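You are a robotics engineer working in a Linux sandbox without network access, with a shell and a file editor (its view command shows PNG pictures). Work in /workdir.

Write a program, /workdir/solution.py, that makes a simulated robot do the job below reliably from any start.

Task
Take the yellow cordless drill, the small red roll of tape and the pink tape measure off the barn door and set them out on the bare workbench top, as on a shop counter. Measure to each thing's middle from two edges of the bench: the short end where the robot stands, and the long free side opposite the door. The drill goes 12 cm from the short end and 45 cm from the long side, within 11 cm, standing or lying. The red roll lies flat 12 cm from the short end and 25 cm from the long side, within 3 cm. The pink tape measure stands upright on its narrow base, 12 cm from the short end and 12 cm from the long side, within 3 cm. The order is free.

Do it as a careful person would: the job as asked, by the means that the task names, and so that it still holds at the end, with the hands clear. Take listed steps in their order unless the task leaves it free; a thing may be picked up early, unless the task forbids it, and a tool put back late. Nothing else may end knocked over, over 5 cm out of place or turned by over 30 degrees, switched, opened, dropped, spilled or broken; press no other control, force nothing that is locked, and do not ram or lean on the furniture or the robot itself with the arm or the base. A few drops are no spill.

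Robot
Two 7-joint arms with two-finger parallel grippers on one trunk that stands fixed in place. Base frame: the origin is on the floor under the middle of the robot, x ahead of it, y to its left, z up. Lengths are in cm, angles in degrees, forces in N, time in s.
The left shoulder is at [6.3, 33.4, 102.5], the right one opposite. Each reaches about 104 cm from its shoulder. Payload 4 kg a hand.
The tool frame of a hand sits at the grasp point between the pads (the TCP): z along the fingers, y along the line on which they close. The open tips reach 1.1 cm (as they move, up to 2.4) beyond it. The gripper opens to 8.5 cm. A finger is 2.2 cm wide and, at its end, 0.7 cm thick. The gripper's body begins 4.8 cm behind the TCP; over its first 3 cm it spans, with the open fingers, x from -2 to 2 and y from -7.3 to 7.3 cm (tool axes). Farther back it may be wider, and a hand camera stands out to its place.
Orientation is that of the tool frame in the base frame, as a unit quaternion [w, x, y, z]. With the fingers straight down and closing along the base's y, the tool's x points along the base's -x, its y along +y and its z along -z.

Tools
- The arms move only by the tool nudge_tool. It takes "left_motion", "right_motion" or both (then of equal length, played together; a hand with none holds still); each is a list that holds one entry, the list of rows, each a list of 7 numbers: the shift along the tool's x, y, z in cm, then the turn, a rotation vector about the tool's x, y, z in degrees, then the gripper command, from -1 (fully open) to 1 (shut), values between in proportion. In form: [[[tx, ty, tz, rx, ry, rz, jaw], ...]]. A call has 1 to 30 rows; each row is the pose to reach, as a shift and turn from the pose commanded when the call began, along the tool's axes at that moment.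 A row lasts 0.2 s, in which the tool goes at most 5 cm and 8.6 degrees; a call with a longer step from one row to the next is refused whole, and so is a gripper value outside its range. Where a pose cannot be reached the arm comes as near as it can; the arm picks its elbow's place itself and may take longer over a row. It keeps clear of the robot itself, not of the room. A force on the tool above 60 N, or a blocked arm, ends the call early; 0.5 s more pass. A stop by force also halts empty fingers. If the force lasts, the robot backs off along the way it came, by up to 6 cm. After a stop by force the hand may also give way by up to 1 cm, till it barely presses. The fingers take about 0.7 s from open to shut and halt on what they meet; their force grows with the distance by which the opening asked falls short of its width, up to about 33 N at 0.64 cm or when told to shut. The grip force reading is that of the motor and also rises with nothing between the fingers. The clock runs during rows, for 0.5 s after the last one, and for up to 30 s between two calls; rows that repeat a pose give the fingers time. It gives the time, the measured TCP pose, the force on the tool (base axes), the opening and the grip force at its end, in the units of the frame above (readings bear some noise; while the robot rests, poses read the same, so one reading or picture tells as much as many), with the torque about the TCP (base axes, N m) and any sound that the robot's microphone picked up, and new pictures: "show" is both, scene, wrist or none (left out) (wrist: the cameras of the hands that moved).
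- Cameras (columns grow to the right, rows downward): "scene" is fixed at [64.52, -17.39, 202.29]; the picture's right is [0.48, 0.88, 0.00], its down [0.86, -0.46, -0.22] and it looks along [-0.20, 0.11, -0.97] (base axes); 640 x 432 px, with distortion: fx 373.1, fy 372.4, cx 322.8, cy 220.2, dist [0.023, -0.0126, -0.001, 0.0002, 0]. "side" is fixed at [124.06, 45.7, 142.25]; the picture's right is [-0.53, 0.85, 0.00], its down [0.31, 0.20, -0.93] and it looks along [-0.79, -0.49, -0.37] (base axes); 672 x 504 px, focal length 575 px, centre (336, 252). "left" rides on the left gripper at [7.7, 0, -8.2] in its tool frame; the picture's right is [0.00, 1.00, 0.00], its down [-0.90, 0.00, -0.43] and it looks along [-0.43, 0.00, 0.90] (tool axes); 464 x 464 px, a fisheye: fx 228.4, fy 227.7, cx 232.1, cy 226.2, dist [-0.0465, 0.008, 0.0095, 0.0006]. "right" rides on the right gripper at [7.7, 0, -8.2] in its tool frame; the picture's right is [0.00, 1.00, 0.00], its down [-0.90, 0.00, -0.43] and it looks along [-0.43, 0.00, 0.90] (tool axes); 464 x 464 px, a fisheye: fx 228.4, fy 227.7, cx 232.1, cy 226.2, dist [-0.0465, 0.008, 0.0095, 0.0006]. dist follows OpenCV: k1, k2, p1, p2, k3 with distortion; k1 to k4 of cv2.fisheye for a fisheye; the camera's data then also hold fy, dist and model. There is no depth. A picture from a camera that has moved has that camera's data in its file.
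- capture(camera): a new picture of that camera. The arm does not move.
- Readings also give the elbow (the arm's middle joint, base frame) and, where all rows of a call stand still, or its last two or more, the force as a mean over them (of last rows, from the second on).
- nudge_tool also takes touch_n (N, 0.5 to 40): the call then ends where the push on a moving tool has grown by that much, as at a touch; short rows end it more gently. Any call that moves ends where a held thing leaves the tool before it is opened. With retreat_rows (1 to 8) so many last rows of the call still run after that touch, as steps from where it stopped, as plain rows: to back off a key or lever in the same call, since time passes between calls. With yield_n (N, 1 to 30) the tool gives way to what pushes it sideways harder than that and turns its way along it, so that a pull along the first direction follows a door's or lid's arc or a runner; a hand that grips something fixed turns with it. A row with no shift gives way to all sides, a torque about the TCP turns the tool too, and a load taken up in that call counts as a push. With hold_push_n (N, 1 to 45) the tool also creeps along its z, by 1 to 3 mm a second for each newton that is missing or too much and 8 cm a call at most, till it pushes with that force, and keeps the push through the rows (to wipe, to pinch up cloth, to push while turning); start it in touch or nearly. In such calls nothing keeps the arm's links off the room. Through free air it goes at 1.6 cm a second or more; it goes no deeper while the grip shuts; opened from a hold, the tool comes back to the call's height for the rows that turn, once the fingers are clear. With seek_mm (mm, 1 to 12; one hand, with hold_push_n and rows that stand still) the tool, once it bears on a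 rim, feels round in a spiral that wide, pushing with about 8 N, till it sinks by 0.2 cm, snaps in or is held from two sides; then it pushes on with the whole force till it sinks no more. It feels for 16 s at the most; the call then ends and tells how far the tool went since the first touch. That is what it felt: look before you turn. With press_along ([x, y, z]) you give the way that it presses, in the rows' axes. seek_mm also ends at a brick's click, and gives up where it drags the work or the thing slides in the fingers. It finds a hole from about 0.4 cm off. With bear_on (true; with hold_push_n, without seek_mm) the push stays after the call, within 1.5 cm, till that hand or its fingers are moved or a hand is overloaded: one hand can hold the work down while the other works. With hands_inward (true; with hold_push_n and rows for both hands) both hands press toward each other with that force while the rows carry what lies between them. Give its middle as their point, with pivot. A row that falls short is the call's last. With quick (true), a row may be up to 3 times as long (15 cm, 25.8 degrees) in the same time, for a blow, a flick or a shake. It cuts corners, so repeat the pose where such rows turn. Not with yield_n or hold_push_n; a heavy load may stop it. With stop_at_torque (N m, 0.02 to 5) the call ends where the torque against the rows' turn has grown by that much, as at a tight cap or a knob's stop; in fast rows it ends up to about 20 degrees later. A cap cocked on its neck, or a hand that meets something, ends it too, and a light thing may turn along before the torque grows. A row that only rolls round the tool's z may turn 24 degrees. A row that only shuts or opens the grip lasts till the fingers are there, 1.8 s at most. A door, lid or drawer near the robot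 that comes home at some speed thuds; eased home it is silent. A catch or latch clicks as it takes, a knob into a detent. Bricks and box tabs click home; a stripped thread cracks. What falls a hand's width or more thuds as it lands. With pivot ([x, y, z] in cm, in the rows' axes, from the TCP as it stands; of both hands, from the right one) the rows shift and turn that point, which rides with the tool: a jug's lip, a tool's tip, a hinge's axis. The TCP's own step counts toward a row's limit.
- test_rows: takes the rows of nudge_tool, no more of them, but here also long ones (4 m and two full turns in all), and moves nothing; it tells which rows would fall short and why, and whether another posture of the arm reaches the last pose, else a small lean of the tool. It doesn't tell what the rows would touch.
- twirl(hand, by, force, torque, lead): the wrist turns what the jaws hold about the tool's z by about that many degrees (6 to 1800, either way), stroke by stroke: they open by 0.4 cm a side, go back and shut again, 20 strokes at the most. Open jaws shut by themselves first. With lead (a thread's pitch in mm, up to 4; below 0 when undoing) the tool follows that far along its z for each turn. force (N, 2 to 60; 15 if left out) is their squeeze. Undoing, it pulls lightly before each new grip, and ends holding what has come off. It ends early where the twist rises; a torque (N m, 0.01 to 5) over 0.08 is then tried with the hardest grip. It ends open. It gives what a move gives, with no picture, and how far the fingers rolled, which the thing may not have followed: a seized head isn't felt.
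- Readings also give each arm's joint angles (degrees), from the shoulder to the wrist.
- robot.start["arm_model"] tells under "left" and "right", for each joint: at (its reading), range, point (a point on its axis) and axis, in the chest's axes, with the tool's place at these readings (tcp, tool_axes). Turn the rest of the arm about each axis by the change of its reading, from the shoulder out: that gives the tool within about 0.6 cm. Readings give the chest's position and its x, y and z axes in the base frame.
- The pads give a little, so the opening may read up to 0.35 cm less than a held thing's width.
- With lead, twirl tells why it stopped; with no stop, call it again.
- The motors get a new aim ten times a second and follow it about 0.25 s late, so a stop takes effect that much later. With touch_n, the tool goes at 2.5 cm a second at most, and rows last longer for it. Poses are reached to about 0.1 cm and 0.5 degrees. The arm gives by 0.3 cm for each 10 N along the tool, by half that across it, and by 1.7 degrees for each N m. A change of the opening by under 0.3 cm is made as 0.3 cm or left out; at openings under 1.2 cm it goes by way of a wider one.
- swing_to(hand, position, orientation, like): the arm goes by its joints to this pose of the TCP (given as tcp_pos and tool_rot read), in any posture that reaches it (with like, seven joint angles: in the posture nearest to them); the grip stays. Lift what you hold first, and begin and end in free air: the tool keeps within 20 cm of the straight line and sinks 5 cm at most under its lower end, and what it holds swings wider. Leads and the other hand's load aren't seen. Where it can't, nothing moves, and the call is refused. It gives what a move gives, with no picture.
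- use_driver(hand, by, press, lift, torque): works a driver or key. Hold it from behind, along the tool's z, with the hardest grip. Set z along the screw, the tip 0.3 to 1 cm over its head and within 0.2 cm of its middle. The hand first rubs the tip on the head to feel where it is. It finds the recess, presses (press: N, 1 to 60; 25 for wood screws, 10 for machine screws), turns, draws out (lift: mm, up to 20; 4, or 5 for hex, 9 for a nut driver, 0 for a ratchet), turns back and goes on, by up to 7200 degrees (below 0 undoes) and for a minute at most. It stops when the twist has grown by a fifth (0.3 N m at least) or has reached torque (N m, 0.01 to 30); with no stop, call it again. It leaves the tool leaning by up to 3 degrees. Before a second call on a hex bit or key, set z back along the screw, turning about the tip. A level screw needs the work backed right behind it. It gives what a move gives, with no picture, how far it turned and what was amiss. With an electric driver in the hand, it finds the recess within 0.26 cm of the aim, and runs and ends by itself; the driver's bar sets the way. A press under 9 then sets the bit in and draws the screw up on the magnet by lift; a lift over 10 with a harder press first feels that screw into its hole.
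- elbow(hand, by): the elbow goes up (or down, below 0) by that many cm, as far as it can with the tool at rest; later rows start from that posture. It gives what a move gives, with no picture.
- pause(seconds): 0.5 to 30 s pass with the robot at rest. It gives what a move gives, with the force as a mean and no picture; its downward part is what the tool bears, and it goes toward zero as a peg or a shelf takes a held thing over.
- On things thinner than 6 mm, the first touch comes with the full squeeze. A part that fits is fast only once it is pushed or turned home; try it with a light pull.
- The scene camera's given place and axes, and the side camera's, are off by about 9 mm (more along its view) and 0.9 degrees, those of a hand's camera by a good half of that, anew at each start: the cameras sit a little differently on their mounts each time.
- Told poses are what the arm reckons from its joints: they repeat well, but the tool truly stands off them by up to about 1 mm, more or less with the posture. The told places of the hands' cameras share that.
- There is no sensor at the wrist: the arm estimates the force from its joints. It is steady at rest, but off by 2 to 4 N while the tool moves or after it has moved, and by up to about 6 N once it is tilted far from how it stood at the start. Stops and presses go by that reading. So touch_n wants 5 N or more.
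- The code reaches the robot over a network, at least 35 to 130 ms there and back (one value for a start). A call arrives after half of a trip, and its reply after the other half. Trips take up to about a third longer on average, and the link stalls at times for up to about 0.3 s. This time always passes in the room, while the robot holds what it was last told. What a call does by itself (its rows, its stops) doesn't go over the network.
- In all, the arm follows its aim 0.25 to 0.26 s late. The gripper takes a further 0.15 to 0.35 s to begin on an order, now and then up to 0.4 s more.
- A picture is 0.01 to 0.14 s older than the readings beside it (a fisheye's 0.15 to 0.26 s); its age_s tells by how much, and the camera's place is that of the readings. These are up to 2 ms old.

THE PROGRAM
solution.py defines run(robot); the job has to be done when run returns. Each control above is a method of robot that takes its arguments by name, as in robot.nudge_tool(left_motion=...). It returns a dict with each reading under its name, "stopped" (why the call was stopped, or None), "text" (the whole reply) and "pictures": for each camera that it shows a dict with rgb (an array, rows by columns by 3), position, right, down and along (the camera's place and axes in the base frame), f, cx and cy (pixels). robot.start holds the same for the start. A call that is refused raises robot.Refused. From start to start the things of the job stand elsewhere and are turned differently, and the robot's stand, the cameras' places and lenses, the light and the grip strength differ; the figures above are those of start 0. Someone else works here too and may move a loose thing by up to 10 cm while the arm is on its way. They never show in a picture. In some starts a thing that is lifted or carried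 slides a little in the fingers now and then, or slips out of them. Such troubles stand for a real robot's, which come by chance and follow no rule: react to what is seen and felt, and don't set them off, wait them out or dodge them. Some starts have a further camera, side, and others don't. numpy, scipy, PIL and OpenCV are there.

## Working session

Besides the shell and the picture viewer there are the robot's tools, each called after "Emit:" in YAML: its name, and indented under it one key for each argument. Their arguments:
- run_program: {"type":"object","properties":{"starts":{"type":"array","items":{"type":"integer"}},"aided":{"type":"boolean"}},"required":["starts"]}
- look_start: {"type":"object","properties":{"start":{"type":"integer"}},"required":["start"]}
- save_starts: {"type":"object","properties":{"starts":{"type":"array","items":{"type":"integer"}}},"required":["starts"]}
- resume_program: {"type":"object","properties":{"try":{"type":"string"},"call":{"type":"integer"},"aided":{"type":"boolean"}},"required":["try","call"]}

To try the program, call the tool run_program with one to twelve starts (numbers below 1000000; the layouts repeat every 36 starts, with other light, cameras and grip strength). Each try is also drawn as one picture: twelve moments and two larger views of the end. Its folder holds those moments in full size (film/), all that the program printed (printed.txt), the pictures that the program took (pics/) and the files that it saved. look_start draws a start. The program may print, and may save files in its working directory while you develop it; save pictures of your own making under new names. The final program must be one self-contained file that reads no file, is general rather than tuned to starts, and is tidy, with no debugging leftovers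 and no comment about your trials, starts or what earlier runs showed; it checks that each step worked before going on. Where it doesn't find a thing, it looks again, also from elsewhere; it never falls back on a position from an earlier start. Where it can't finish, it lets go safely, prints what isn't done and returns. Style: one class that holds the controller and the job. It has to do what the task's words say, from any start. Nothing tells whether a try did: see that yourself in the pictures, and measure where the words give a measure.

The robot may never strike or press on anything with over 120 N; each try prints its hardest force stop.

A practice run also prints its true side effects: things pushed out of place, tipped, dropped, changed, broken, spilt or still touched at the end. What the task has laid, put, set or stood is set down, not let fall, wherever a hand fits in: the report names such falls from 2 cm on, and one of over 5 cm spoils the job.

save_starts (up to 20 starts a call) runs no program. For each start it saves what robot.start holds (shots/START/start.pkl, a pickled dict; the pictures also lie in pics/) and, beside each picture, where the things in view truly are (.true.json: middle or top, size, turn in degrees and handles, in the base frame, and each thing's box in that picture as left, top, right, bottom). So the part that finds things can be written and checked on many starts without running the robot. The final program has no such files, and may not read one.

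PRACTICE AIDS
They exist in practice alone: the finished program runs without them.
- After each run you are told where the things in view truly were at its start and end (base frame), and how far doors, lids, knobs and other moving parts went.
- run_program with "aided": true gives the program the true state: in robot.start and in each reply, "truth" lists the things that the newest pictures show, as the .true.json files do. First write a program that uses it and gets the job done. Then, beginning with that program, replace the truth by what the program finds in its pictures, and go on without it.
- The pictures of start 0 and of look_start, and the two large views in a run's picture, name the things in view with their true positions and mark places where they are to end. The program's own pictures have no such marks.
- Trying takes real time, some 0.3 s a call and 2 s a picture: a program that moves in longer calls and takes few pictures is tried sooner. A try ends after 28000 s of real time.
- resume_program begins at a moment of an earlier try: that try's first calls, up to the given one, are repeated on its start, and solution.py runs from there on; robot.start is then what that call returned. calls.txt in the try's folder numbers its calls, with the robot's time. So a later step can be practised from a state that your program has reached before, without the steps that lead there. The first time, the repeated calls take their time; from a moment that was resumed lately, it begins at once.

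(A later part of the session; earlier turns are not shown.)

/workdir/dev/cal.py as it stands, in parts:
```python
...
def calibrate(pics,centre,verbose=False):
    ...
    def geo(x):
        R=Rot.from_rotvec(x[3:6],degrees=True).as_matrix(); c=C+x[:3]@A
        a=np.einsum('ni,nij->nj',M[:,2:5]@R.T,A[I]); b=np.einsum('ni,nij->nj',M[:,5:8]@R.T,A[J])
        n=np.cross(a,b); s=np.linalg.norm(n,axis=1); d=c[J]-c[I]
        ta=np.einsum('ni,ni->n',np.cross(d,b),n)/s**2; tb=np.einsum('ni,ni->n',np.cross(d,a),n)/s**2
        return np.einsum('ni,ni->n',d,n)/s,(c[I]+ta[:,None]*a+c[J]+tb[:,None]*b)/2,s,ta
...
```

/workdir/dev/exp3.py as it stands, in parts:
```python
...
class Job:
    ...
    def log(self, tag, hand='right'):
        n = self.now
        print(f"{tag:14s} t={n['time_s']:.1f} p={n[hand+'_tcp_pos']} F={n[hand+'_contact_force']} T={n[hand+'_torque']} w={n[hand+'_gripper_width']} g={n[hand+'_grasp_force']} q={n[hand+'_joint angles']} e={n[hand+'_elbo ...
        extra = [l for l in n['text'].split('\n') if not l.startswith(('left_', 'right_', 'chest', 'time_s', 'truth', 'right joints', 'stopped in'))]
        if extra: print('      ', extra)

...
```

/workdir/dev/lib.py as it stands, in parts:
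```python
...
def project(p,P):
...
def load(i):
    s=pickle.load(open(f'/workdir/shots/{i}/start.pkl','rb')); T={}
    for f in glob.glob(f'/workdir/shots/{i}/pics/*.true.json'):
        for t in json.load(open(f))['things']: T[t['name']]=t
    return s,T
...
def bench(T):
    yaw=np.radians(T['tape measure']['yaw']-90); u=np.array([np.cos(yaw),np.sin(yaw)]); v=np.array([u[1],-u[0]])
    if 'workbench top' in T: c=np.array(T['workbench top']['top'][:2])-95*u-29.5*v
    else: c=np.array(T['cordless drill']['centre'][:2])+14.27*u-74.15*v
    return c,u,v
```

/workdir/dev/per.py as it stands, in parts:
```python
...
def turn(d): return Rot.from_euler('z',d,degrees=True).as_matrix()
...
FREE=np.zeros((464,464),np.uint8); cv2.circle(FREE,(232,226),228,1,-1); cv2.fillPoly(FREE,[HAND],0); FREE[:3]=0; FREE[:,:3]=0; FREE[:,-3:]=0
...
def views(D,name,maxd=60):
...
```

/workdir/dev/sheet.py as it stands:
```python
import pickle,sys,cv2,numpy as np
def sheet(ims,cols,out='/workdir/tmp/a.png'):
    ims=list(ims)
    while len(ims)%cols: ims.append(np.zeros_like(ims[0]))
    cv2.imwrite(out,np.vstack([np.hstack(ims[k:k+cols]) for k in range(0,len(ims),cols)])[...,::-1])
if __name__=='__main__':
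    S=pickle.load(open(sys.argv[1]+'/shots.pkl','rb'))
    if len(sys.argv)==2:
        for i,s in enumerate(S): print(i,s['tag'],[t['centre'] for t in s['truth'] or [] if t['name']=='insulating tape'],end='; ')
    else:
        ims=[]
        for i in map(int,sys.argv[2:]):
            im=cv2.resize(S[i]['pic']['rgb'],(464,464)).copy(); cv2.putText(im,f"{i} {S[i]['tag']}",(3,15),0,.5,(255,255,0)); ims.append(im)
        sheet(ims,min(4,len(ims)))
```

View /workdir/tmp/a.png

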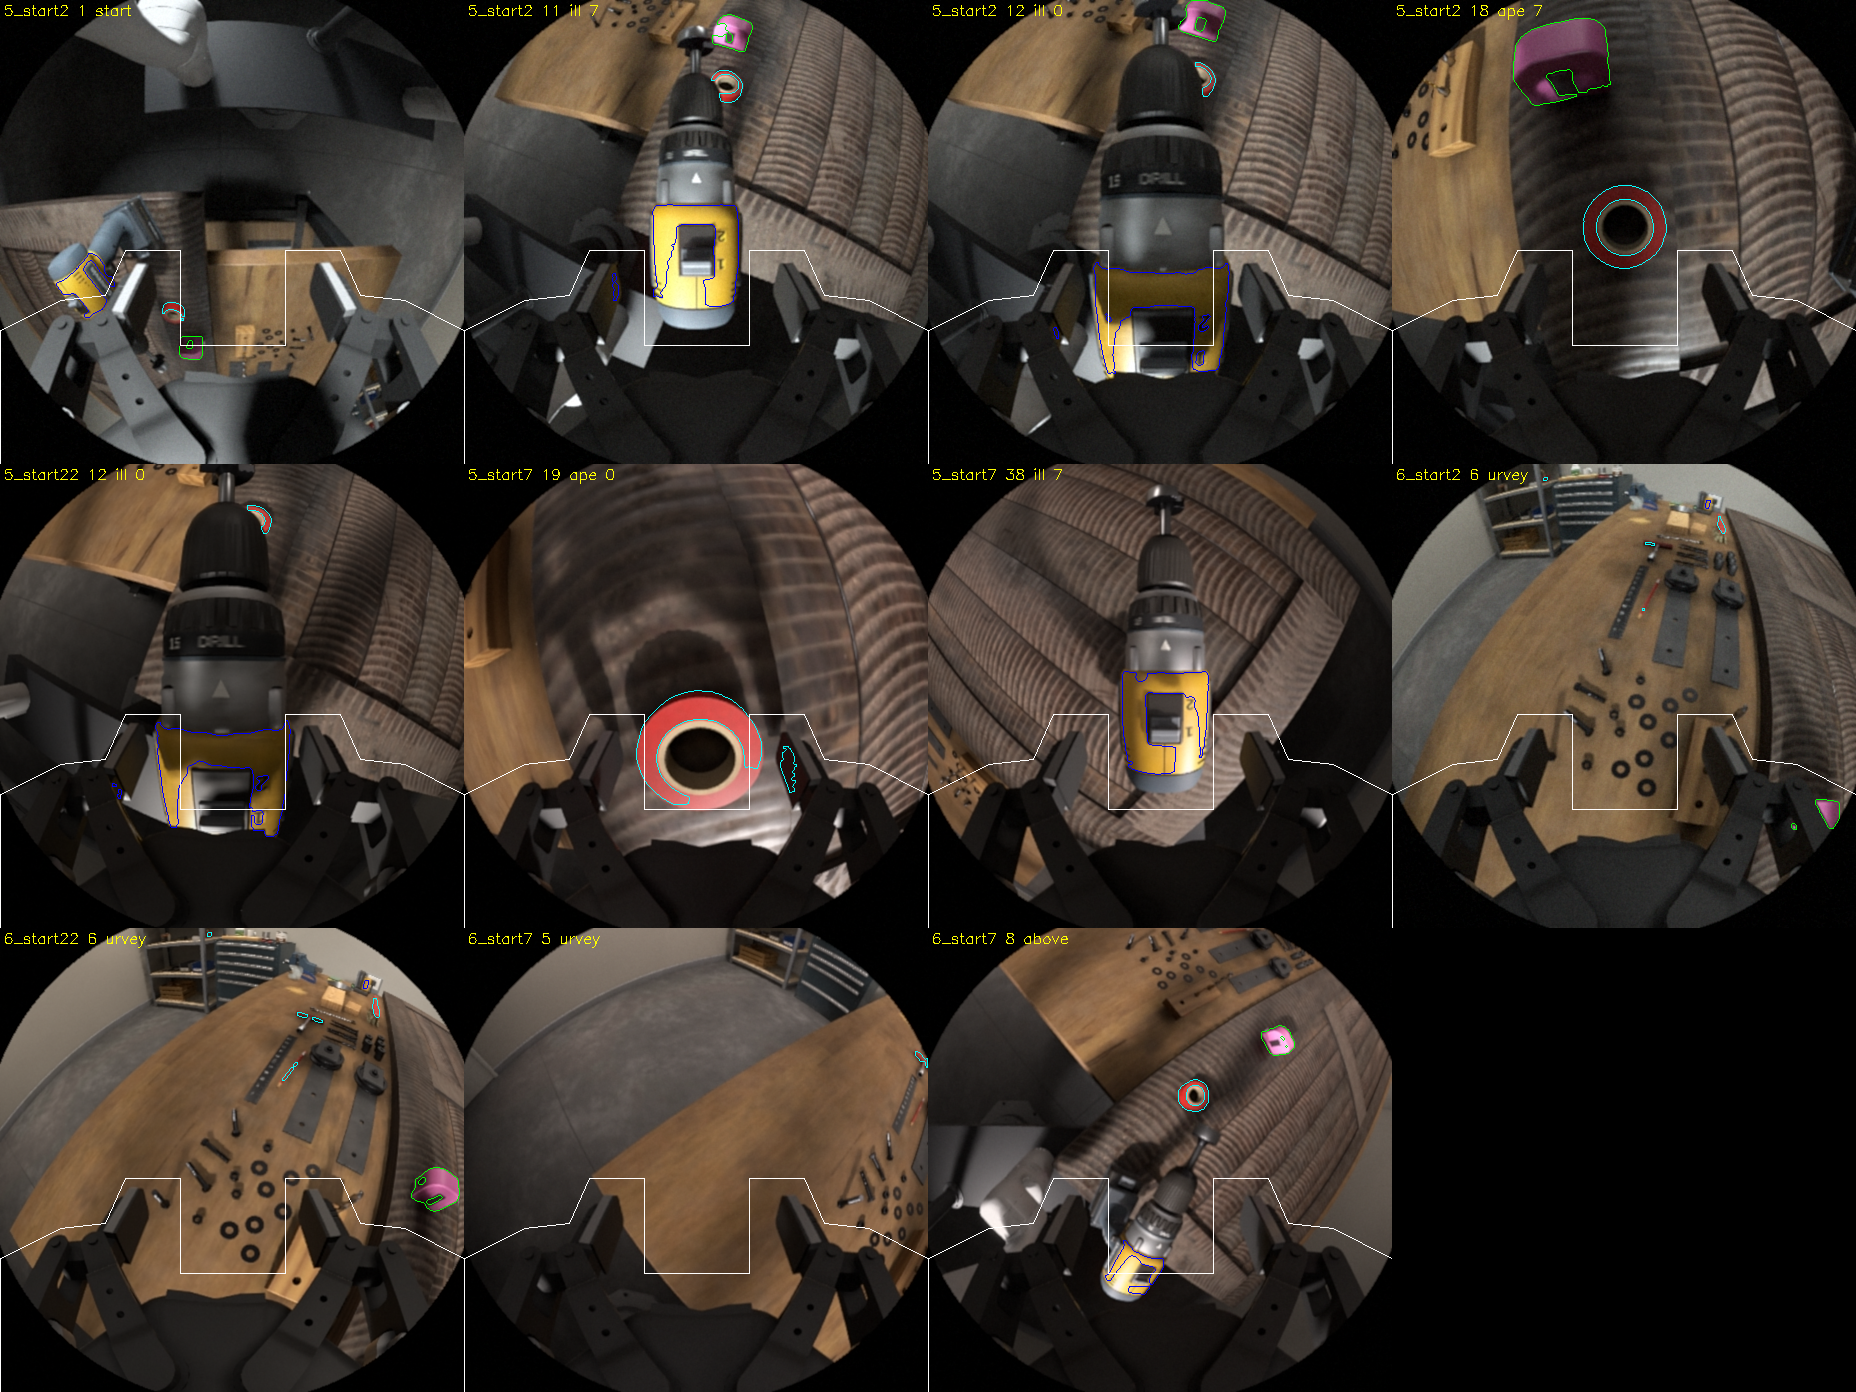

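```bash
cd /workdir; cat > tmp/c6.py <<'E'
import sys; sys.path.insert(0,'/workdir/dev')
from per import *
s,T=load(0); m=s['arm_model']['right']; print(m); print(s.keys()); print({k:v for k,v in s['pictures']['right'].items() if k!='rgb'})
D=pickle.load(open('tmp/D.pkl','rb'))
ims=[]
def tex(p,P):
    m=project(p,P).astype(np.float32); im=cv2.remap(p['rgb'],m[...,0],m[...,1],cv2.INTER_CUBIC)
    im=(255*(im/255)**.7).astype(np.uint8)
    for k in range(0,300,30): im[k,:8]=255; im[:8,k]=255
    im[150,:20]=255; im[:20,150]=255
    return im
g=np.arange(-5,5,1/30); A,B=np.meshgrid(g,-g)
for s,o,c,y in views(D,'drill',34)[:12]:
    ims.append(tex(s['pic'],np.stack([A,B,0*A+10.6],-1)@turn(y).T+c))
for s in D:
    t=tr(s,'tape measure')
    if not t or t['tilt']>2: continue
    c=np.array(t['centre']); d=s['pic']['position']-c; n=np.linalg.norm(d); X=turn(t['yaw'])[:,0]
    px=project(s['pic'],c).round().astype(int)
    if n<46 and d@X/n>0.35 and (px>10).all() and (px<454).all() and FREE[px[1],px[0]]: ims.append(tex(s['pic'],np.stack([0*A+3.5,A,B],-1)@turn(t['yaw']).T+c))
sheet(ims[:24],6)
E
python3 tmp/c6.py
```

```text
{'at': [30.45, 2.64, -0.25, 73.55, 0.04, 103.74, 149.41], 'range': [[-175.0, 175.0], [-126.0, 126.0], [-175.0, 175.0], [2.0, 145.0], [-175.0, 175.0], [-117.0, 117.0], [-175.0, 175.0]], 'point': [[6.0, -33.0, -12.84], [6.27, -33.46, 0.0], [7.43, -33.52, 21.02], [7.94, -32.48, 42.03], [25.02, -21.6, 47.0], [33.86, -16.34, 49.53], [33.87, -16.32, 32.79]], 'axis': [[0.0, 0.0, 1.0], [-0.5067, 0.8621, 0.0], [-0.0398, -0.0234, -0.9989], [-0.5104, 0.8599, 0.0002], [-0.8351, -0.4957, -0.2386], [-0.5103, 0.86, -0.0004], [-0.0013, -0.0002, 1.0]], 'slides': [False, False, False, False, False, False, False], 'tcp': [33.89, -16.31, 18.58], 'tool_axes': [[-1.0, -0.0016, -0.0013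], [-0.0016, 1.0, 0.0002], [0.0013, 0.0002, -1.0]]}
dict_keys(['stopped', 'text', 'time_s', 'left_tcp_pos', 'left_tool_rot', 'left_contact_force', 'left_torque', 'left_gripper_width', 'left_grasp_force', 'left_joint angles', 'left_elbow', 'right_tcp_pos', 'right_tool_rot', 'right_contact_force', 'right_torque', 'right_gripper_width', 'right_grasp_force', 'right_joint angles', 'right_elbow', 'chest position', 'chest axes', 'pictures', 'arm_model'])
{'position': array([ 26.32, -16.4 , 129.18]), 'right': array([-3.7e-03,  1.0e+00,  9.0e-04]), 'down': array([0.9023, 0.003 , 0.431 ]), 'along': array([ 0.431 ,  0.0025, -0.9024]), 'f': 228.4, 'cx': 232.1, 'cy': 226.2, 'fy': 227.7, 'dist': array([-0.0465,  0.008 ,  0.0095,  0.0006]), 'model': 'fisheye', 'age_s': 0.203}
```

View /workdir/tmp/a.png

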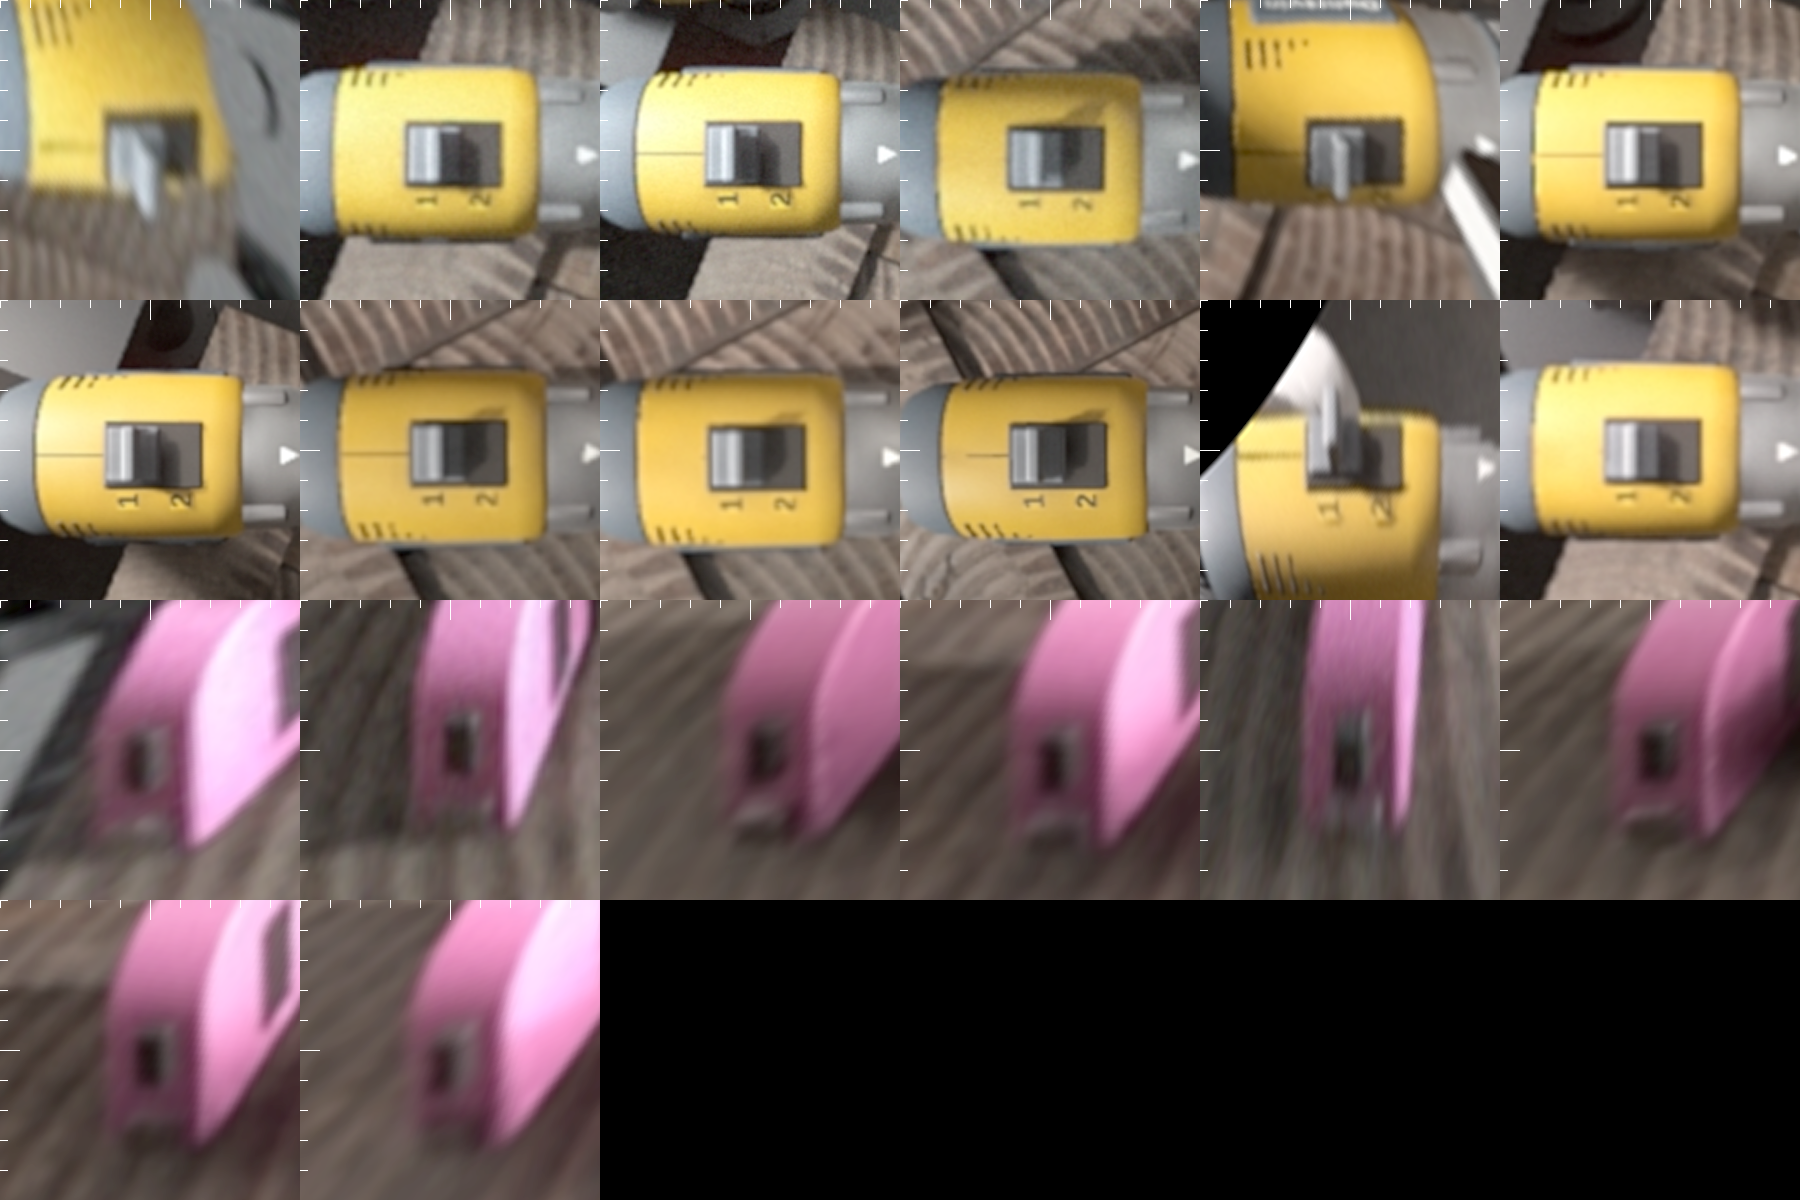

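```bash
cd /workdir; cat > dev/core.py <<'E'
"""Takes a drill, a roll of tape and a tape measure off a barn door and sets them out on a workbench.

The right arm does the job. Poses are in the base frame, in cm and degrees. Places on the furniture
are given as (u, v): the distances from the bench's short end and from its long free side.
"""

from itertools import combinations, product

import cv2
import numpy as np
from scipy import ndimage, sparse
from scipy.optimize import least_squares
from scipy.sparse.csgraph import dijkstra
from scipy.spatial.transform import Rotation, Slerp

DRILL, ROLL, MEASURE = 'drill', 'roll of tape', 'tape measure'
GOALS = {DRILL: (12, 45), ROLL: (12, 25), MEASURE: (12, 12)}
TOLERANCE = {DRILL: 5.0, ROLL: 1.5, MEASURE: 1.5}
PARKING = (-12, 97)       # on the door's end rail, where the drill is out of the arm's way
TURNING_SPOT = (10, 43)   # near enough to the shoulder to stand a fallen thing up

# The furniture as boxes (u from, u to, v from, v to, top); later ones lie on earlier ones.
BENCH_TOP, DOOR_EDGE = 86.0, 60
FURNITURE = [(0, 190, 0, 60, BENCH_TOP), (-20, 190, 60, 152, 90.4), (-6, 190, 74, 138, 89.1)]
CLUTTER = [(26, 190, 26, 56, 92.0), (24, 40, 48, 55, 100.0)]
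MAP_U, MAP_V = np.arange(-59.5, 110), np.arange(-29.5, 160)

UP = np.array([0.0, 0.0, 1.0])
UPPER_ARM, FOREARM, HAND_LENGTH = 42.08, 31.43, 30.97
SAFE_HEIGHT = 126.0   # the hand passes over everything here
STANDOFF = 14.0
CARRY_GAP = 1.1       # things ride this low, so that one that slips lands on its feet

# Where the open gripper shows in the hand camera's picture, with a margin.
GRIPPER_IN_VIEW = np.array([
    (0, 464), (0, 325), (60, 300), (100, 290), (122, 252), (170, 252), (170, 352), (294, 352),
    (294, 252), (342, 252), (364, 290), (404, 300), (464, 325), (464, 464)])
ANGLES = np.radians(np.arange(0, 360, 7.5))
COMPASS = np.array([np.cos(ANGLES), np.sin(ANGLES)])


def turn(degrees, axis=UP):
    return Rotation.from_rotvec(degrees * np.asarray(axis, float), degrees=True).as_matrix()


def heading(vector):
    return np.degrees(np.arctan2(vector[1], vector[0]))


def wrap(degrees):
    return (degrees + 180) % 360 - 180


def facing(yaw, tilt):
    """The tool's axes with the fingers down, leaning toward yaw by tilt, the camera on that side."""
    return turn(yaw) @ turn(-tilt, (0, 1, 0)) @ np.diag([1.0, -1.0, -1.0])


def grid(xs, ys, zs):
    return np.array(list(product(xs, ys, zs)), float)


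def ring(radius, z):
    return np.c_[radius * COMPASS[:, ::3].T, np.full(16, z)]


def drill_housing():
    """The yellow part of the drill; x runs toward the bit along its axis, z is up."""
    square = np.sign(COMPASS[:, ::2]) * abs(COMPASS[:, ::2]) ** 0.8
    sections = [(-3.8, 3.1, 3.2), (-1.5, 3.05, 3.55), (2.5, 3.1, 3.4), (3.0, 2.9, 3.0)]
    return np.array([(x, wide * y, high * z) for x, wide, high in sections for y, z in square.T])


def measure_case():
    """The pink case of the tape measure; x runs toward the lock slider, z is up from the base."""
    arc, points = COMPASS[:, :13:2].T, []
    for inset, half in ((0, 1.35), (0.17, 1.73), (0.55, 1.9)):
        profile = np.vstack([(0.7, 1.1) + (2.56 - inset) * arc, (-2.29, 2.08) + (1.58 - inset) * arc * (-1, 1),
                             (inset - 3.87, inset - 3.5), (3.26 - inset, inset - 3.5)])
        points += [(x, 0.09 + y, z) for x, z in profile for y in (-half, half)]
    return np.array(points)


# coloured: the hull of the coloured part; body: the hull of the whole thing; rests: the ways it can
# rest; marks: (point, normal, whether it is coloured), which tell front from back; foot: the
# radius that has to be on level ground.
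MODELS = {
    DRILL: dict(
        coloured=drill_housing(),
        body=np.vstack([grid((-4.9, 0.8, 6.5), (-3.7, 0, 3.7), (-22.2,)), grid((-6.4, 8), (-3.4, 3.4), (-3.4, 4)),
                        grid((14, 20), (-2, 2), (-2, 2))]),
        rests=[np.eye(3)],
        marks=[((1.3, 0, 3.4), UP, False), ((-2.2, 0, 3.4), UP, True)],
        foot=4),
    ROLL: dict(
        coloured=np.vstack([ring(3.17, -1.0) @ turn(a) for a in (0, 11)] + [ring(3.17, 1.0) @ turn(a) for a in (0, 11)]),
        body=np.vstack([ring(3.1, -0.95), ring(3.1, 0.95)]),
        rests=[np.eye(3), turn(90, (1, 0, 0))],
        marks=[],
        foot=2),
    MEASURE: dict(
        coloured=measure_case(),
        body=grid((-3.8, 0, 3.8), (-1.9, 1.9), (-3.5, 3.5)),
        rests=[np.eye(3), turn(90, (1, 0, 0)), turn(-90, (1, 0, 0)), turn(180, (1, 0, 0)), turn(-90, (0, 1, 0))],
        marks=[((3.5, 0.1, 0), (1, 0, 0), False), ((-3.87, 0.1, 0), (-1, 0, 0), True)],
        foot=2),
}

# Points on the open gripper, the camera and the wrist, in the tool's axes.
HAND = np.vstack([grid((-1.1, 1.1), (-5, 5), (1.1,)), grid((-1.1, 1.1), (-6.2, 6.2), (-2.5,)),
                  grid((-2, 2), (-7.3, -3.5, 0, 3.5, 7.3), (-4.8, -7.8)), grid((5.5, 10), (-2.5, 2.5), (-7, -11))]
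                 + [ring(radius, z)[::2] for radius, z in ((4.5, -11), (5, -16), (5.5, -21), (5.5, -26), (6, -32))])


def project(picture, points):
    """The pixels at which points of the base frame show."""
    x, y, z = np.moveaxis((points - picture['eye']) @ picture['axes'].T, -1, 0)
    if picture.get('model') == 'fisheye':
        radius = np.hypot(x, y) + 1e-9
        angle = np.arctan2(radius, z)
        scale = angle * np.polyval([*picture['dist'][::-1], 1], angle ** 2) / radius
        x, y = x * scale, y * scale
    else:
        k1, k2, p1, p2, k3 = picture.get('dist', np.zeros(5))
        x, y = x / np.maximum(z, 1), y / np.maximum(z, 1)
        r2 = np.minimum(x * x + y * y, 2.5)
        scale = np.polyval([k3, k2, k1, 1], r2)
        x, y = (x * scale + 2 * p1 * x * y + p2 * (r2 + 2 * x * x), y * scale + 2 * p2 * x * y + p1 * (r2 + 2 * y * y))
    return np.stack([picture['f'] * x + picture['cx'], picture.get('fy', picture['f']) * y + picture['cy']], -1)


def rays(picture, pixels):
    """The unit directions, in the base frame, in which pixels look."""
    matrix = np.array([[picture['f'], 0, picture['cx']], [0, picture.get('fy', picture['f']), picture['cy']], [0, 0, 1]])
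    undistort = cv2.fisheye.undistortPoints if picture.get('model') == 'fisheye' else cv2.undistortPoints
    flat = undistort(np.array(pixels, float).reshape(-1, 1, 2), matrix, np.array(picture.get('dist', np.zeros(5)), float))
    along = np.c_[flat.reshape(-1, 2), np.ones(len(flat))] @ picture['axes']
    return along / np.linalg.norm(along, axis=1, keepdims=True)


def sample(picture, image, points):
    """The values of an image of the picture at a 2-D array of points; nan where they are hidden."""
    pixels = project(picture, points).astype(np.float32)
    shown = np.where(picture['open'], image, np.nan).astype(np.float32)
    return cv2.remap(shown, pixels[..., 0], pixels[..., 1], cv2.INTER_LINEAR, borderValue=np.nan)


def colour_mask(picture, name):
    """Pixels of the thing's colour, with the highlights that border on them."""
    red, green, blue = np.moveaxis(cv2.GaussianBlur(picture['rgb'].astype(np.float32), (0, 0), 0.8) + 6, -1, 0)
    a, b = np.log(red / green), np.log(blue / green)
    if name == DRILL:
        sure, glare = (b < -0.62) & (a < -0.45 * b), (b < -0.3) & (a < -0.25 * b)
    elif name == ROLL:
        sure, glare = (a > 0.6) & (b > -0.4) & (b < 0.45 * a - 0.15), (a > 0.42) & (abs(b) < 0.3 * a)
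    else:
        sure, glare = (a > 0.25) & (b > 0.12), (a > 0.12) & (b > 0.1)
    sure = ndimage.binary_opening(sure & (red > 36), np.ones((2, 2)))
    return ndimage.binary_propagation(sure, mask=sure | (glare & (red > 190)))


class Job:
    """Finds the bench and the things, and carries one thing after the other to its place."""

    def __init__(self, robot):
        self.robot = robot
        self.now = robot.start
        chest, axes = np.array(self.now['chest position']), np.array(self.now['chest axes'])
        self.shoulder = {hand: chest + np.array(self.now['arm_model'][hand]['point'][1]) @ axes
                         for hand in ('left', 'right')}
        self.jaw = -1.0
        self.mount = np.zeros(6)         # how the hand camera sits off its given place and axes
        self.scene_shift = np.zeros(3)   # the same for the scene camera, as seen on the bench
        self.corner, self.bench_yaw = np.zeros(2), 0.0
        self.floor_plan = self.draw(np.zeros((len(MAP_U), len(MAP_V))), FURNITURE)
        self.things = {}                 # name: (middle, axes)
        self.known = set()               # things whose pose a close look has confirmed
        self.abandoned = set()

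    # ---- The bench's frame and the map of heights ----

    def at(self, u, v, z):
        """The point of the base frame at (u, v) and the height z."""
        u, v, z = np.broadcast_arrays(u, v, z)
        return np.stack([u, -v, z], -1) @ turn(self.bench_yaw).T + (*self.corner, 0)

    def uv(self, points):
        return ((points - (*self.corner, 0)) @ turn(self.bench_yaw))[..., :2] * (1, -1)

    def cells(self, points):
        index = np.round(self.uv(points) - (MAP_U[0], MAP_V[0])).astype(int)
        return index[..., 0].clip(0, len(MAP_U) - 1), index[..., 1].clip(0, len(MAP_V) - 1)

    @staticmethod
    def draw(heights, boxes):
        heights = heights.copy()
        for u0, u1, v0, v1, top in boxes:
            heights[np.ix_((u0 < MAP_U) & (MAP_U < u1), (v0 < MAP_V) & (MAP_V < v1))] = top
        return heights

    def terrain(self, margin, without=None):
        """The map of the highest thing within a margin of each cell."""
        heights = self.draw(self.floor_plan, CLUTTER)
        for name, (middle, axes) in self.things.items():
            if name != without:
                body = MODELS[name]['body'] @ axes.T
                if name not in self.known:
                    body = ring(np.hypot(*body.T[:2]).max() + 1, body[:, 2].max())
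                cover = np.zeros(heights.shape, np.uint8)
                cv2.fillConvexPoly(cover, cv2.convexHull(np.stack(self.cells(middle + body)[::-1], -1).astype(np.int32)), 1)
                heights = np.maximum(heights, cover * (middle + body)[:, 2].max())
        return self.widen(heights, margin)

    @staticmethod
    def widen(heights, radius):
        span = np.arange(-radius, radius + 1)
        return cv2.dilate(heights, (np.hypot(*np.meshgrid(span, span)) <= radius + 0.3).astype(np.uint8))

    def sunk(self, points, heights):
        """How far the deepest of the points lies below the map of heights."""
        return (heights[self.cells(points)] - points[..., 2]).max(-1)

    def resting(self, name, point, axes):
        """The middle of a thing that rests on the furniture below a point."""
        ground = max(self.floor_plan[self.cells(point)], BENCH_TOP)
        return np.array([*point[:2], ground - (MODELS[name]['body'] @ axes[2]).min()])

    # ---- Moving ----

    def pose(self, hand='right'):
        w, x, y, z = self.now[hand + '_tool_rot']
        return np.array(self.now[hand + '_tcp_pos']), Rotation.from_quat([x, y, z, w]).as_matrix()

    def azimuth(self, point, hand='right'):
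        return heading(point - self.shoulder[hand])

    def joints(self, point, axes):
        """The right arm's joint angles with the elbow up, or None if the pose is not well in reach."""
        wrist = point - HAND_LENGTH * axes[:, 2] - self.shoulder['right']
        reach = np.linalg.norm(wrist)
        if not 30 < reach < 70.5:
            return None
        elbow = np.arccos((reach ** 2 - UPPER_ARM ** 2 - FOREARM ** 2) / (2 * UPPER_ARM * FOREARM))
        lift = np.arccos(wrist[2] / reach) - np.arctan2(FOREARM * np.sin(elbow), UPPER_ARM + FOREARM * np.cos(elbow))
        rest = (turn(heading(wrist)) @ turn(np.degrees(lift + elbow), (0, 1, 0))).T @ axes @ turn(180)
        sign = 1 if rest[0, 2] >= 0 else -1
        angles = np.degrees([np.arctan2(wrist[1], wrist[0]), lift, 0, elbow,
                             -np.arctan2(sign * rest[1, 2], sign * rest[0, 2]), sign * np.arccos(rest[2, 2].clip(-1, 1)),
                             -np.arctan2(sign * rest[2, 1], -sign * rest[2, 0])])
        return angles if abs(angles[0]) < 150 and abs(angles[5]) < 113 and abs(angles[6]) < 160 else None

    def move(self, way, step=2.5, spin=6.0, hand='right', **options):
        """Follows a list of poses, by step cm and spin degrees a row. Tells whether it got to the end."""
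        points, axes = (np.array(part) for part in zip(self.pose(hand), *way))
        turns = Rotation.from_matrix(axes)
        effort = np.maximum(np.linalg.norm(np.diff(points, axis=0), axis=1) / step,
                            np.degrees((turns[:-1].inv() * turns[1:]).magnitude()) / spin)
        clock = np.r_[0, np.cumsum(effort + 1e-6)]
        ticks = np.linspace(0, clock[-1], int(np.ceil(clock[-1])) + 1)[1:]
        points = np.stack([np.interp(ticks, clock, column) for column in points.T], -1)
        turns = Slerp(clock, turns)(ticks)
        jaw = self.jaw if hand == 'right' else -1.0
        for first in range(0, len(ticks), 30):
            here, tool = self.pose(hand)
            goals = points[first:first + 30]
            spins = (Rotation.from_matrix(tool.T) * turns[first:first + 30]).as_rotvec(degrees=True)
            rows = np.c_[(goals - here) @ tool, spins, np.full(len(goals), jaw)]
            try:
                self.now = self.robot.nudge_tool(**{hand + '_motion': [rows.tolist()]}, **options)
            except self.robot.Refused:
                return False
            if self.now['stopped'] or np.linalg.norm(self.pose(hand)[0] - goals[-1]) > 1.2:
                return False
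        return True

    def shift(self, offset, **options):
        point, axes = self.pose()
        return self.move([(point + offset, axes)], **options)

    def grip(self, jaw):
        self.jaw = jaw
        self.now = self.robot.nudge_tool(right_motion=[[[0, 0, 0, 0, 0, 0, jaw]] * 2])

    def swing(self, point, axes):
        """Goes through free air to a pose, and arrives with the elbow up."""
        angles = self.joints(point, axes)
        if angles is None:
            return self.move([(point, axes)])
        x, y, z, w = Rotation.from_matrix(axes).as_quat().tolist()
        try:
            self.now = self.robot.swing_to(hand='right', position=point.tolist(), orientation=[w, x, y, z],
                                           like=angles.tolist())
        except self.robot.Refused:
            return self.move([(point, axes)])
        return not self.now['stopped'] and np.linalg.norm(self.pose()[0] - point) < 1.2

    def perch(self, point):
        """A pose above all things, over a point or as near to it as the arm gets there."""
        offset = (point - self.shoulder['right'])[:2]
        radius = np.linalg.norm(offset)
        over = self.shoulder['right'][:2] + offset * np.clip(radius, 24, 60) / radius
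        return np.array([*over, SAFE_HEIGHT]), facing(heading(offset), 24)

    def travel(self, point, axes):
        """Takes the empty hand to a pose: straight if there is room, else over the top."""
        here, tool = self.pose()
        parts = np.linspace(0, 1, 25)
        turns = Slerp([0, 1], Rotation.from_matrix([tool, axes]))(parts).as_matrix()
        swept = (here + np.outer(parts, point - here))[:, None] + HAND @ turns.transpose(0, 2, 1)
        depth = self.sunk(swept, self.terrain(3 + int(np.linalg.norm(point - here) / 15)))
        if depth.max() > -2.5:
            for stop in (here, point):
                if stop[2] < SAFE_HEIGHT - 3 and not self.swing(*self.perch(stop)):
                    return False
        return self.swing(point, axes)

    def make_room(self):
        """Turns the left arm aside and raises the right one over the things."""
        point, axes = self.pose('left')
        shoulder, start = self.shoulder['left'], self.azimuth(point, 'left')
        radius = np.linalg.norm((point - shoulder)[:2])
        way = [(shoulder + turn(start + part * (70 - start)) @ (radius + part * (36 - radius), 0, point[2] - shoulder[2]),
                turn(part * (70 - start)) @ axes) for part in np.linspace(0.1, 1, 10)]
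        self.move(way, step=4, spin=8, hand='left')
        point, axes = self.pose()
        yaw = self.azimuth(point)
        top = np.array([*point[:2], SAFE_HEIGHT + 2])
        self.move([(np.array([*point[:2], max(point[2], 124)]), axes), (top, turn(-15, turn(yaw)[:, 1]) @ axes)])
        return self.swing(top, facing(yaw, 15))

    # ---- Seeing ----

    def look(self, camera='right', settle=0.5):
        """A picture with its camera's corrected place (eye), axes, and the pixels that show the room (open)."""
        if camera == 'right' and settle:
            self.now = self.robot.pause(seconds=settle)
        picture = dict(self.robot.capture(camera=camera)['pictures'][camera])
        left, _, right = np.linalg.svd([picture['right'], picture['down'], picture['along']])
        picture['eye'], picture['axes'] = np.array(picture['position']), left @ right
        shown = np.zeros(picture['rgb'].shape[:2], np.uint8)
        shown[3:-3, 3:-3] = 1
        if camera == 'right':
            shown &= cv2.circle(np.zeros_like(shown), (round(picture['cx']), round(picture['cy'])), 224, 1, -1)
            cv2.fillPoly(shown, [GRIPPER_IN_VIEW], 0)
            picture = self.remounted(picture, self.mount)
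        else:
            picture['eye'] = picture['eye'] + self.scene_shift
        return dict(picture, open=shown > 0)

    @staticmethod
    def remounted(picture, mount):
        return dict(picture, eye=picture['eye'] + mount[:3] @ picture['axes'], axes=turn(-1, mount[3:]) @ picture['axes'])

    def find_bench(self, picture):
        """Searches a picture for the wooden corner between the short end and the long free side."""
        red, _, blue = np.moveaxis(cv2.GaussianBlur(picture['rgb'].astype(np.float32), (0, 0), 1) + 6, -1, 0)
        span = np.arange(-130.0, 131)
        plane = np.stack(np.broadcast_arrays(60 + span[:, None], span, BENCH_TOP), -1)
        wood = np.nan_to_num(sample(picture, np.log(red / blue), plane).clip(0, 0.8), nan=0.3)
        pattern = np.zeros((63, 63), np.float32)
        pattern[8:16, 8:], pattern[8:, 8:16], pattern[:8, 8:], pattern[8:, :8] = 1, 1, -1, -1
        pattern = np.where(pattern > 0, pattern / (pattern > 0).sum(), pattern / (pattern < 0).sum()).astype(np.float32)
        best = (0, None, None)
        for yaw in range(-88, 90, 2):
            cell = np.stack(np.broadcast_arrays(span[:, None], -span), -1) @ turn(yaw)[:2, :2].T
            turned = ndimage.map_coordinates(wood, np.moveaxis(cell + 130, -1, 0), order=0, cval=0.3)
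            score = cv2.filter2D(turned, -1, pattern, anchor=(8, 8))[65:-65, 65:-65]
            if score.max() > best[0]:
                best = (score.max(), cell[65:-65, 65:-65][np.unravel_index(score.argmax(), score.shape)] + (60, 0), yaw)
        if best[0] < 0.25:
            return False
        _, self.corner, self.bench_yaw = best
        return self.fit_edges([picture], slack=100)

    def fit_edges(self, pictures, slack=0):
        """Refines the bench's frame on its two edges. Views from beyond an edge by over slack are left out."""
        across, along = np.meshgrid(np.arange(-5, 5.01, 0.2), np.arange(4.0, 52))
        points, sides = [], []
        for picture, side in product(pictures, (0, 1)):
            if self.uv(picture['eye'])[side] > -slack:
                strip = self.at(*((across, along), (along, across))[side], BENCH_TOP)
                colour = picture['rgb'].astype(np.float32)
                warmth = ndimage.gaussian_filter(sample(picture, colour[..., 0] - colour[..., 2], strip), (0.6, 1.5))
                rise = warmth[:, 4:] - warmth[:, :-4]
                for row, gain, inner in zip(strip, rise, warmth[:, -8:].mean(1)):
                    if not np.isnan(gain).any() and gain.max() > max(4, 0.25 * inner):
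                        points.append(row[gain.argmax() + 2])
                        sides.append(side)
        points, sides = np.array(points), np.array(sides, int)
        if np.bincount(sides, minlength=2).min() < 10:
            return False

        def misses(frame):
            return ((points[:, :2] - frame[:2]) @ turn(frame[2])[:2, :2])[np.arange(len(sides)), sides]

        frame = np.r_[self.corner, self.bench_yaw]
        for scale in (1.0, 0.25):
            frame = least_squares(misses, frame, loss='cauchy', f_scale=scale).x
        self.corner, self.bench_yaw = frame[:2], frame[2]
        return np.bincount(sides[abs(misses(frame)) < 0.6], minlength=2).min() >= 10

    def features(self, picture):
        """Features of the wood and the hardware: their points on the bench's plane, rays and descriptors."""
        span = np.arange(-36, 36, 0.15)
        plane = self.at(12 + span[:, None], 40 + span, BENCH_TOP + 2)
        grey = np.log(sample(picture, picture['rgb'].mean(-1), plane) + 10)
        shown = ~np.isnan(grey)
        grey[~shown] = grey[shown].mean()
        detail = (128 + 200 * (grey - cv2.GaussianBlur(grey, (0, 0), 10))).clip(0, 255).astype(np.uint8)
        keys, descriptors = cv2.SIFT_create(1500, contrastThreshold=0.02).detectAndCompute(
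            detail, cv2.erode(shown.astype(np.uint8), np.ones((13, 13))))
        column, row = span[0] + 0.15 * np.array([key.pt for key in keys]).reshape(-1, 2).T
        points = self.at(12 + row, 40 + column, BENCH_TOP + 2)
        along = (points - picture['eye']) @ picture['axes'].T
        return points, along / np.linalg.norm(along, axis=1, keepdims=True), descriptors

    def fit_mount(self, pictures):
        """The shift and turn of the hand camera under which the rays to shared features meet, or None."""
        found, pairs = [self.features(picture) for picture in pictures], []
        for (i, one), (j, other) in combinations(enumerate(found), 2):
            if len(one[0]) and len(other[0]):
                near = (np.linalg.norm(one[0][:, None] - other[0], axis=2) < 5).astype(np.uint8)
                for match in cv2.BFMatcher().knnMatch(one[2], other[2], 2, mask=near):
                    if len(match) == 2 and match[0].distance < 0.7 * match[1].distance:
                        pairs.append((i, j, *one[1][match[0].queryIdx], *other[1][match[0].trainIdx]))
        pairs = np.array(pairs).reshape(-1, 8)
        eyes, axes = np.array([p['eye'] for p in pictures]), np.array([p['axes'] for p in pictures])

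        def gaps(mount):
            i, j = pairs[:, :2].astype(int).T
            twist, moved = turn(1, mount[3:]).T, eyes + mount[:3] @ axes
            normal = np.cross(np.einsum('ni,nij->nj', pairs[:, 2:5] @ twist, axes[i]),
                              np.einsum('ni,nij->nj', pairs[:, 5:] @ twist, axes[j]))
            spread = np.linalg.norm(normal, axis=1)
            return ((moved[j] - moved[i]) * normal).sum(1) / spread, spread

        mount = np.zeros(6)
        gap, spread = gaps(mount)
        pairs = pairs[(spread > 0.15) & (abs(gap) < 3)]
        for scale in (0.5, 0.15, 0.08):
            mount = least_squares(lambda m: np.r_[gaps(m)[0] / scale, m], mount, loss='cauchy').x
        return mount if (abs(gaps(mount)[0]) < 0.15).sum() > max(100, 0.4 * len(pairs)) else None

    def survey(self):
        """Finds the bench, then calibrates the hand camera and measures the edges from close by."""
        if not (self.find_bench(self.look('scene')) or self.find_bench(self.now_or_start()) or self.find_bench(self.look())):
            return False
        rough_corner, rough_middle, pictures = self.corner, self.at(15, 45, 0), []
        for u, v in ((12, 40), (10, 32)):
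            self.swing(*self.perch(self.at(u, v, 0)))
            pictures.append(self.look())
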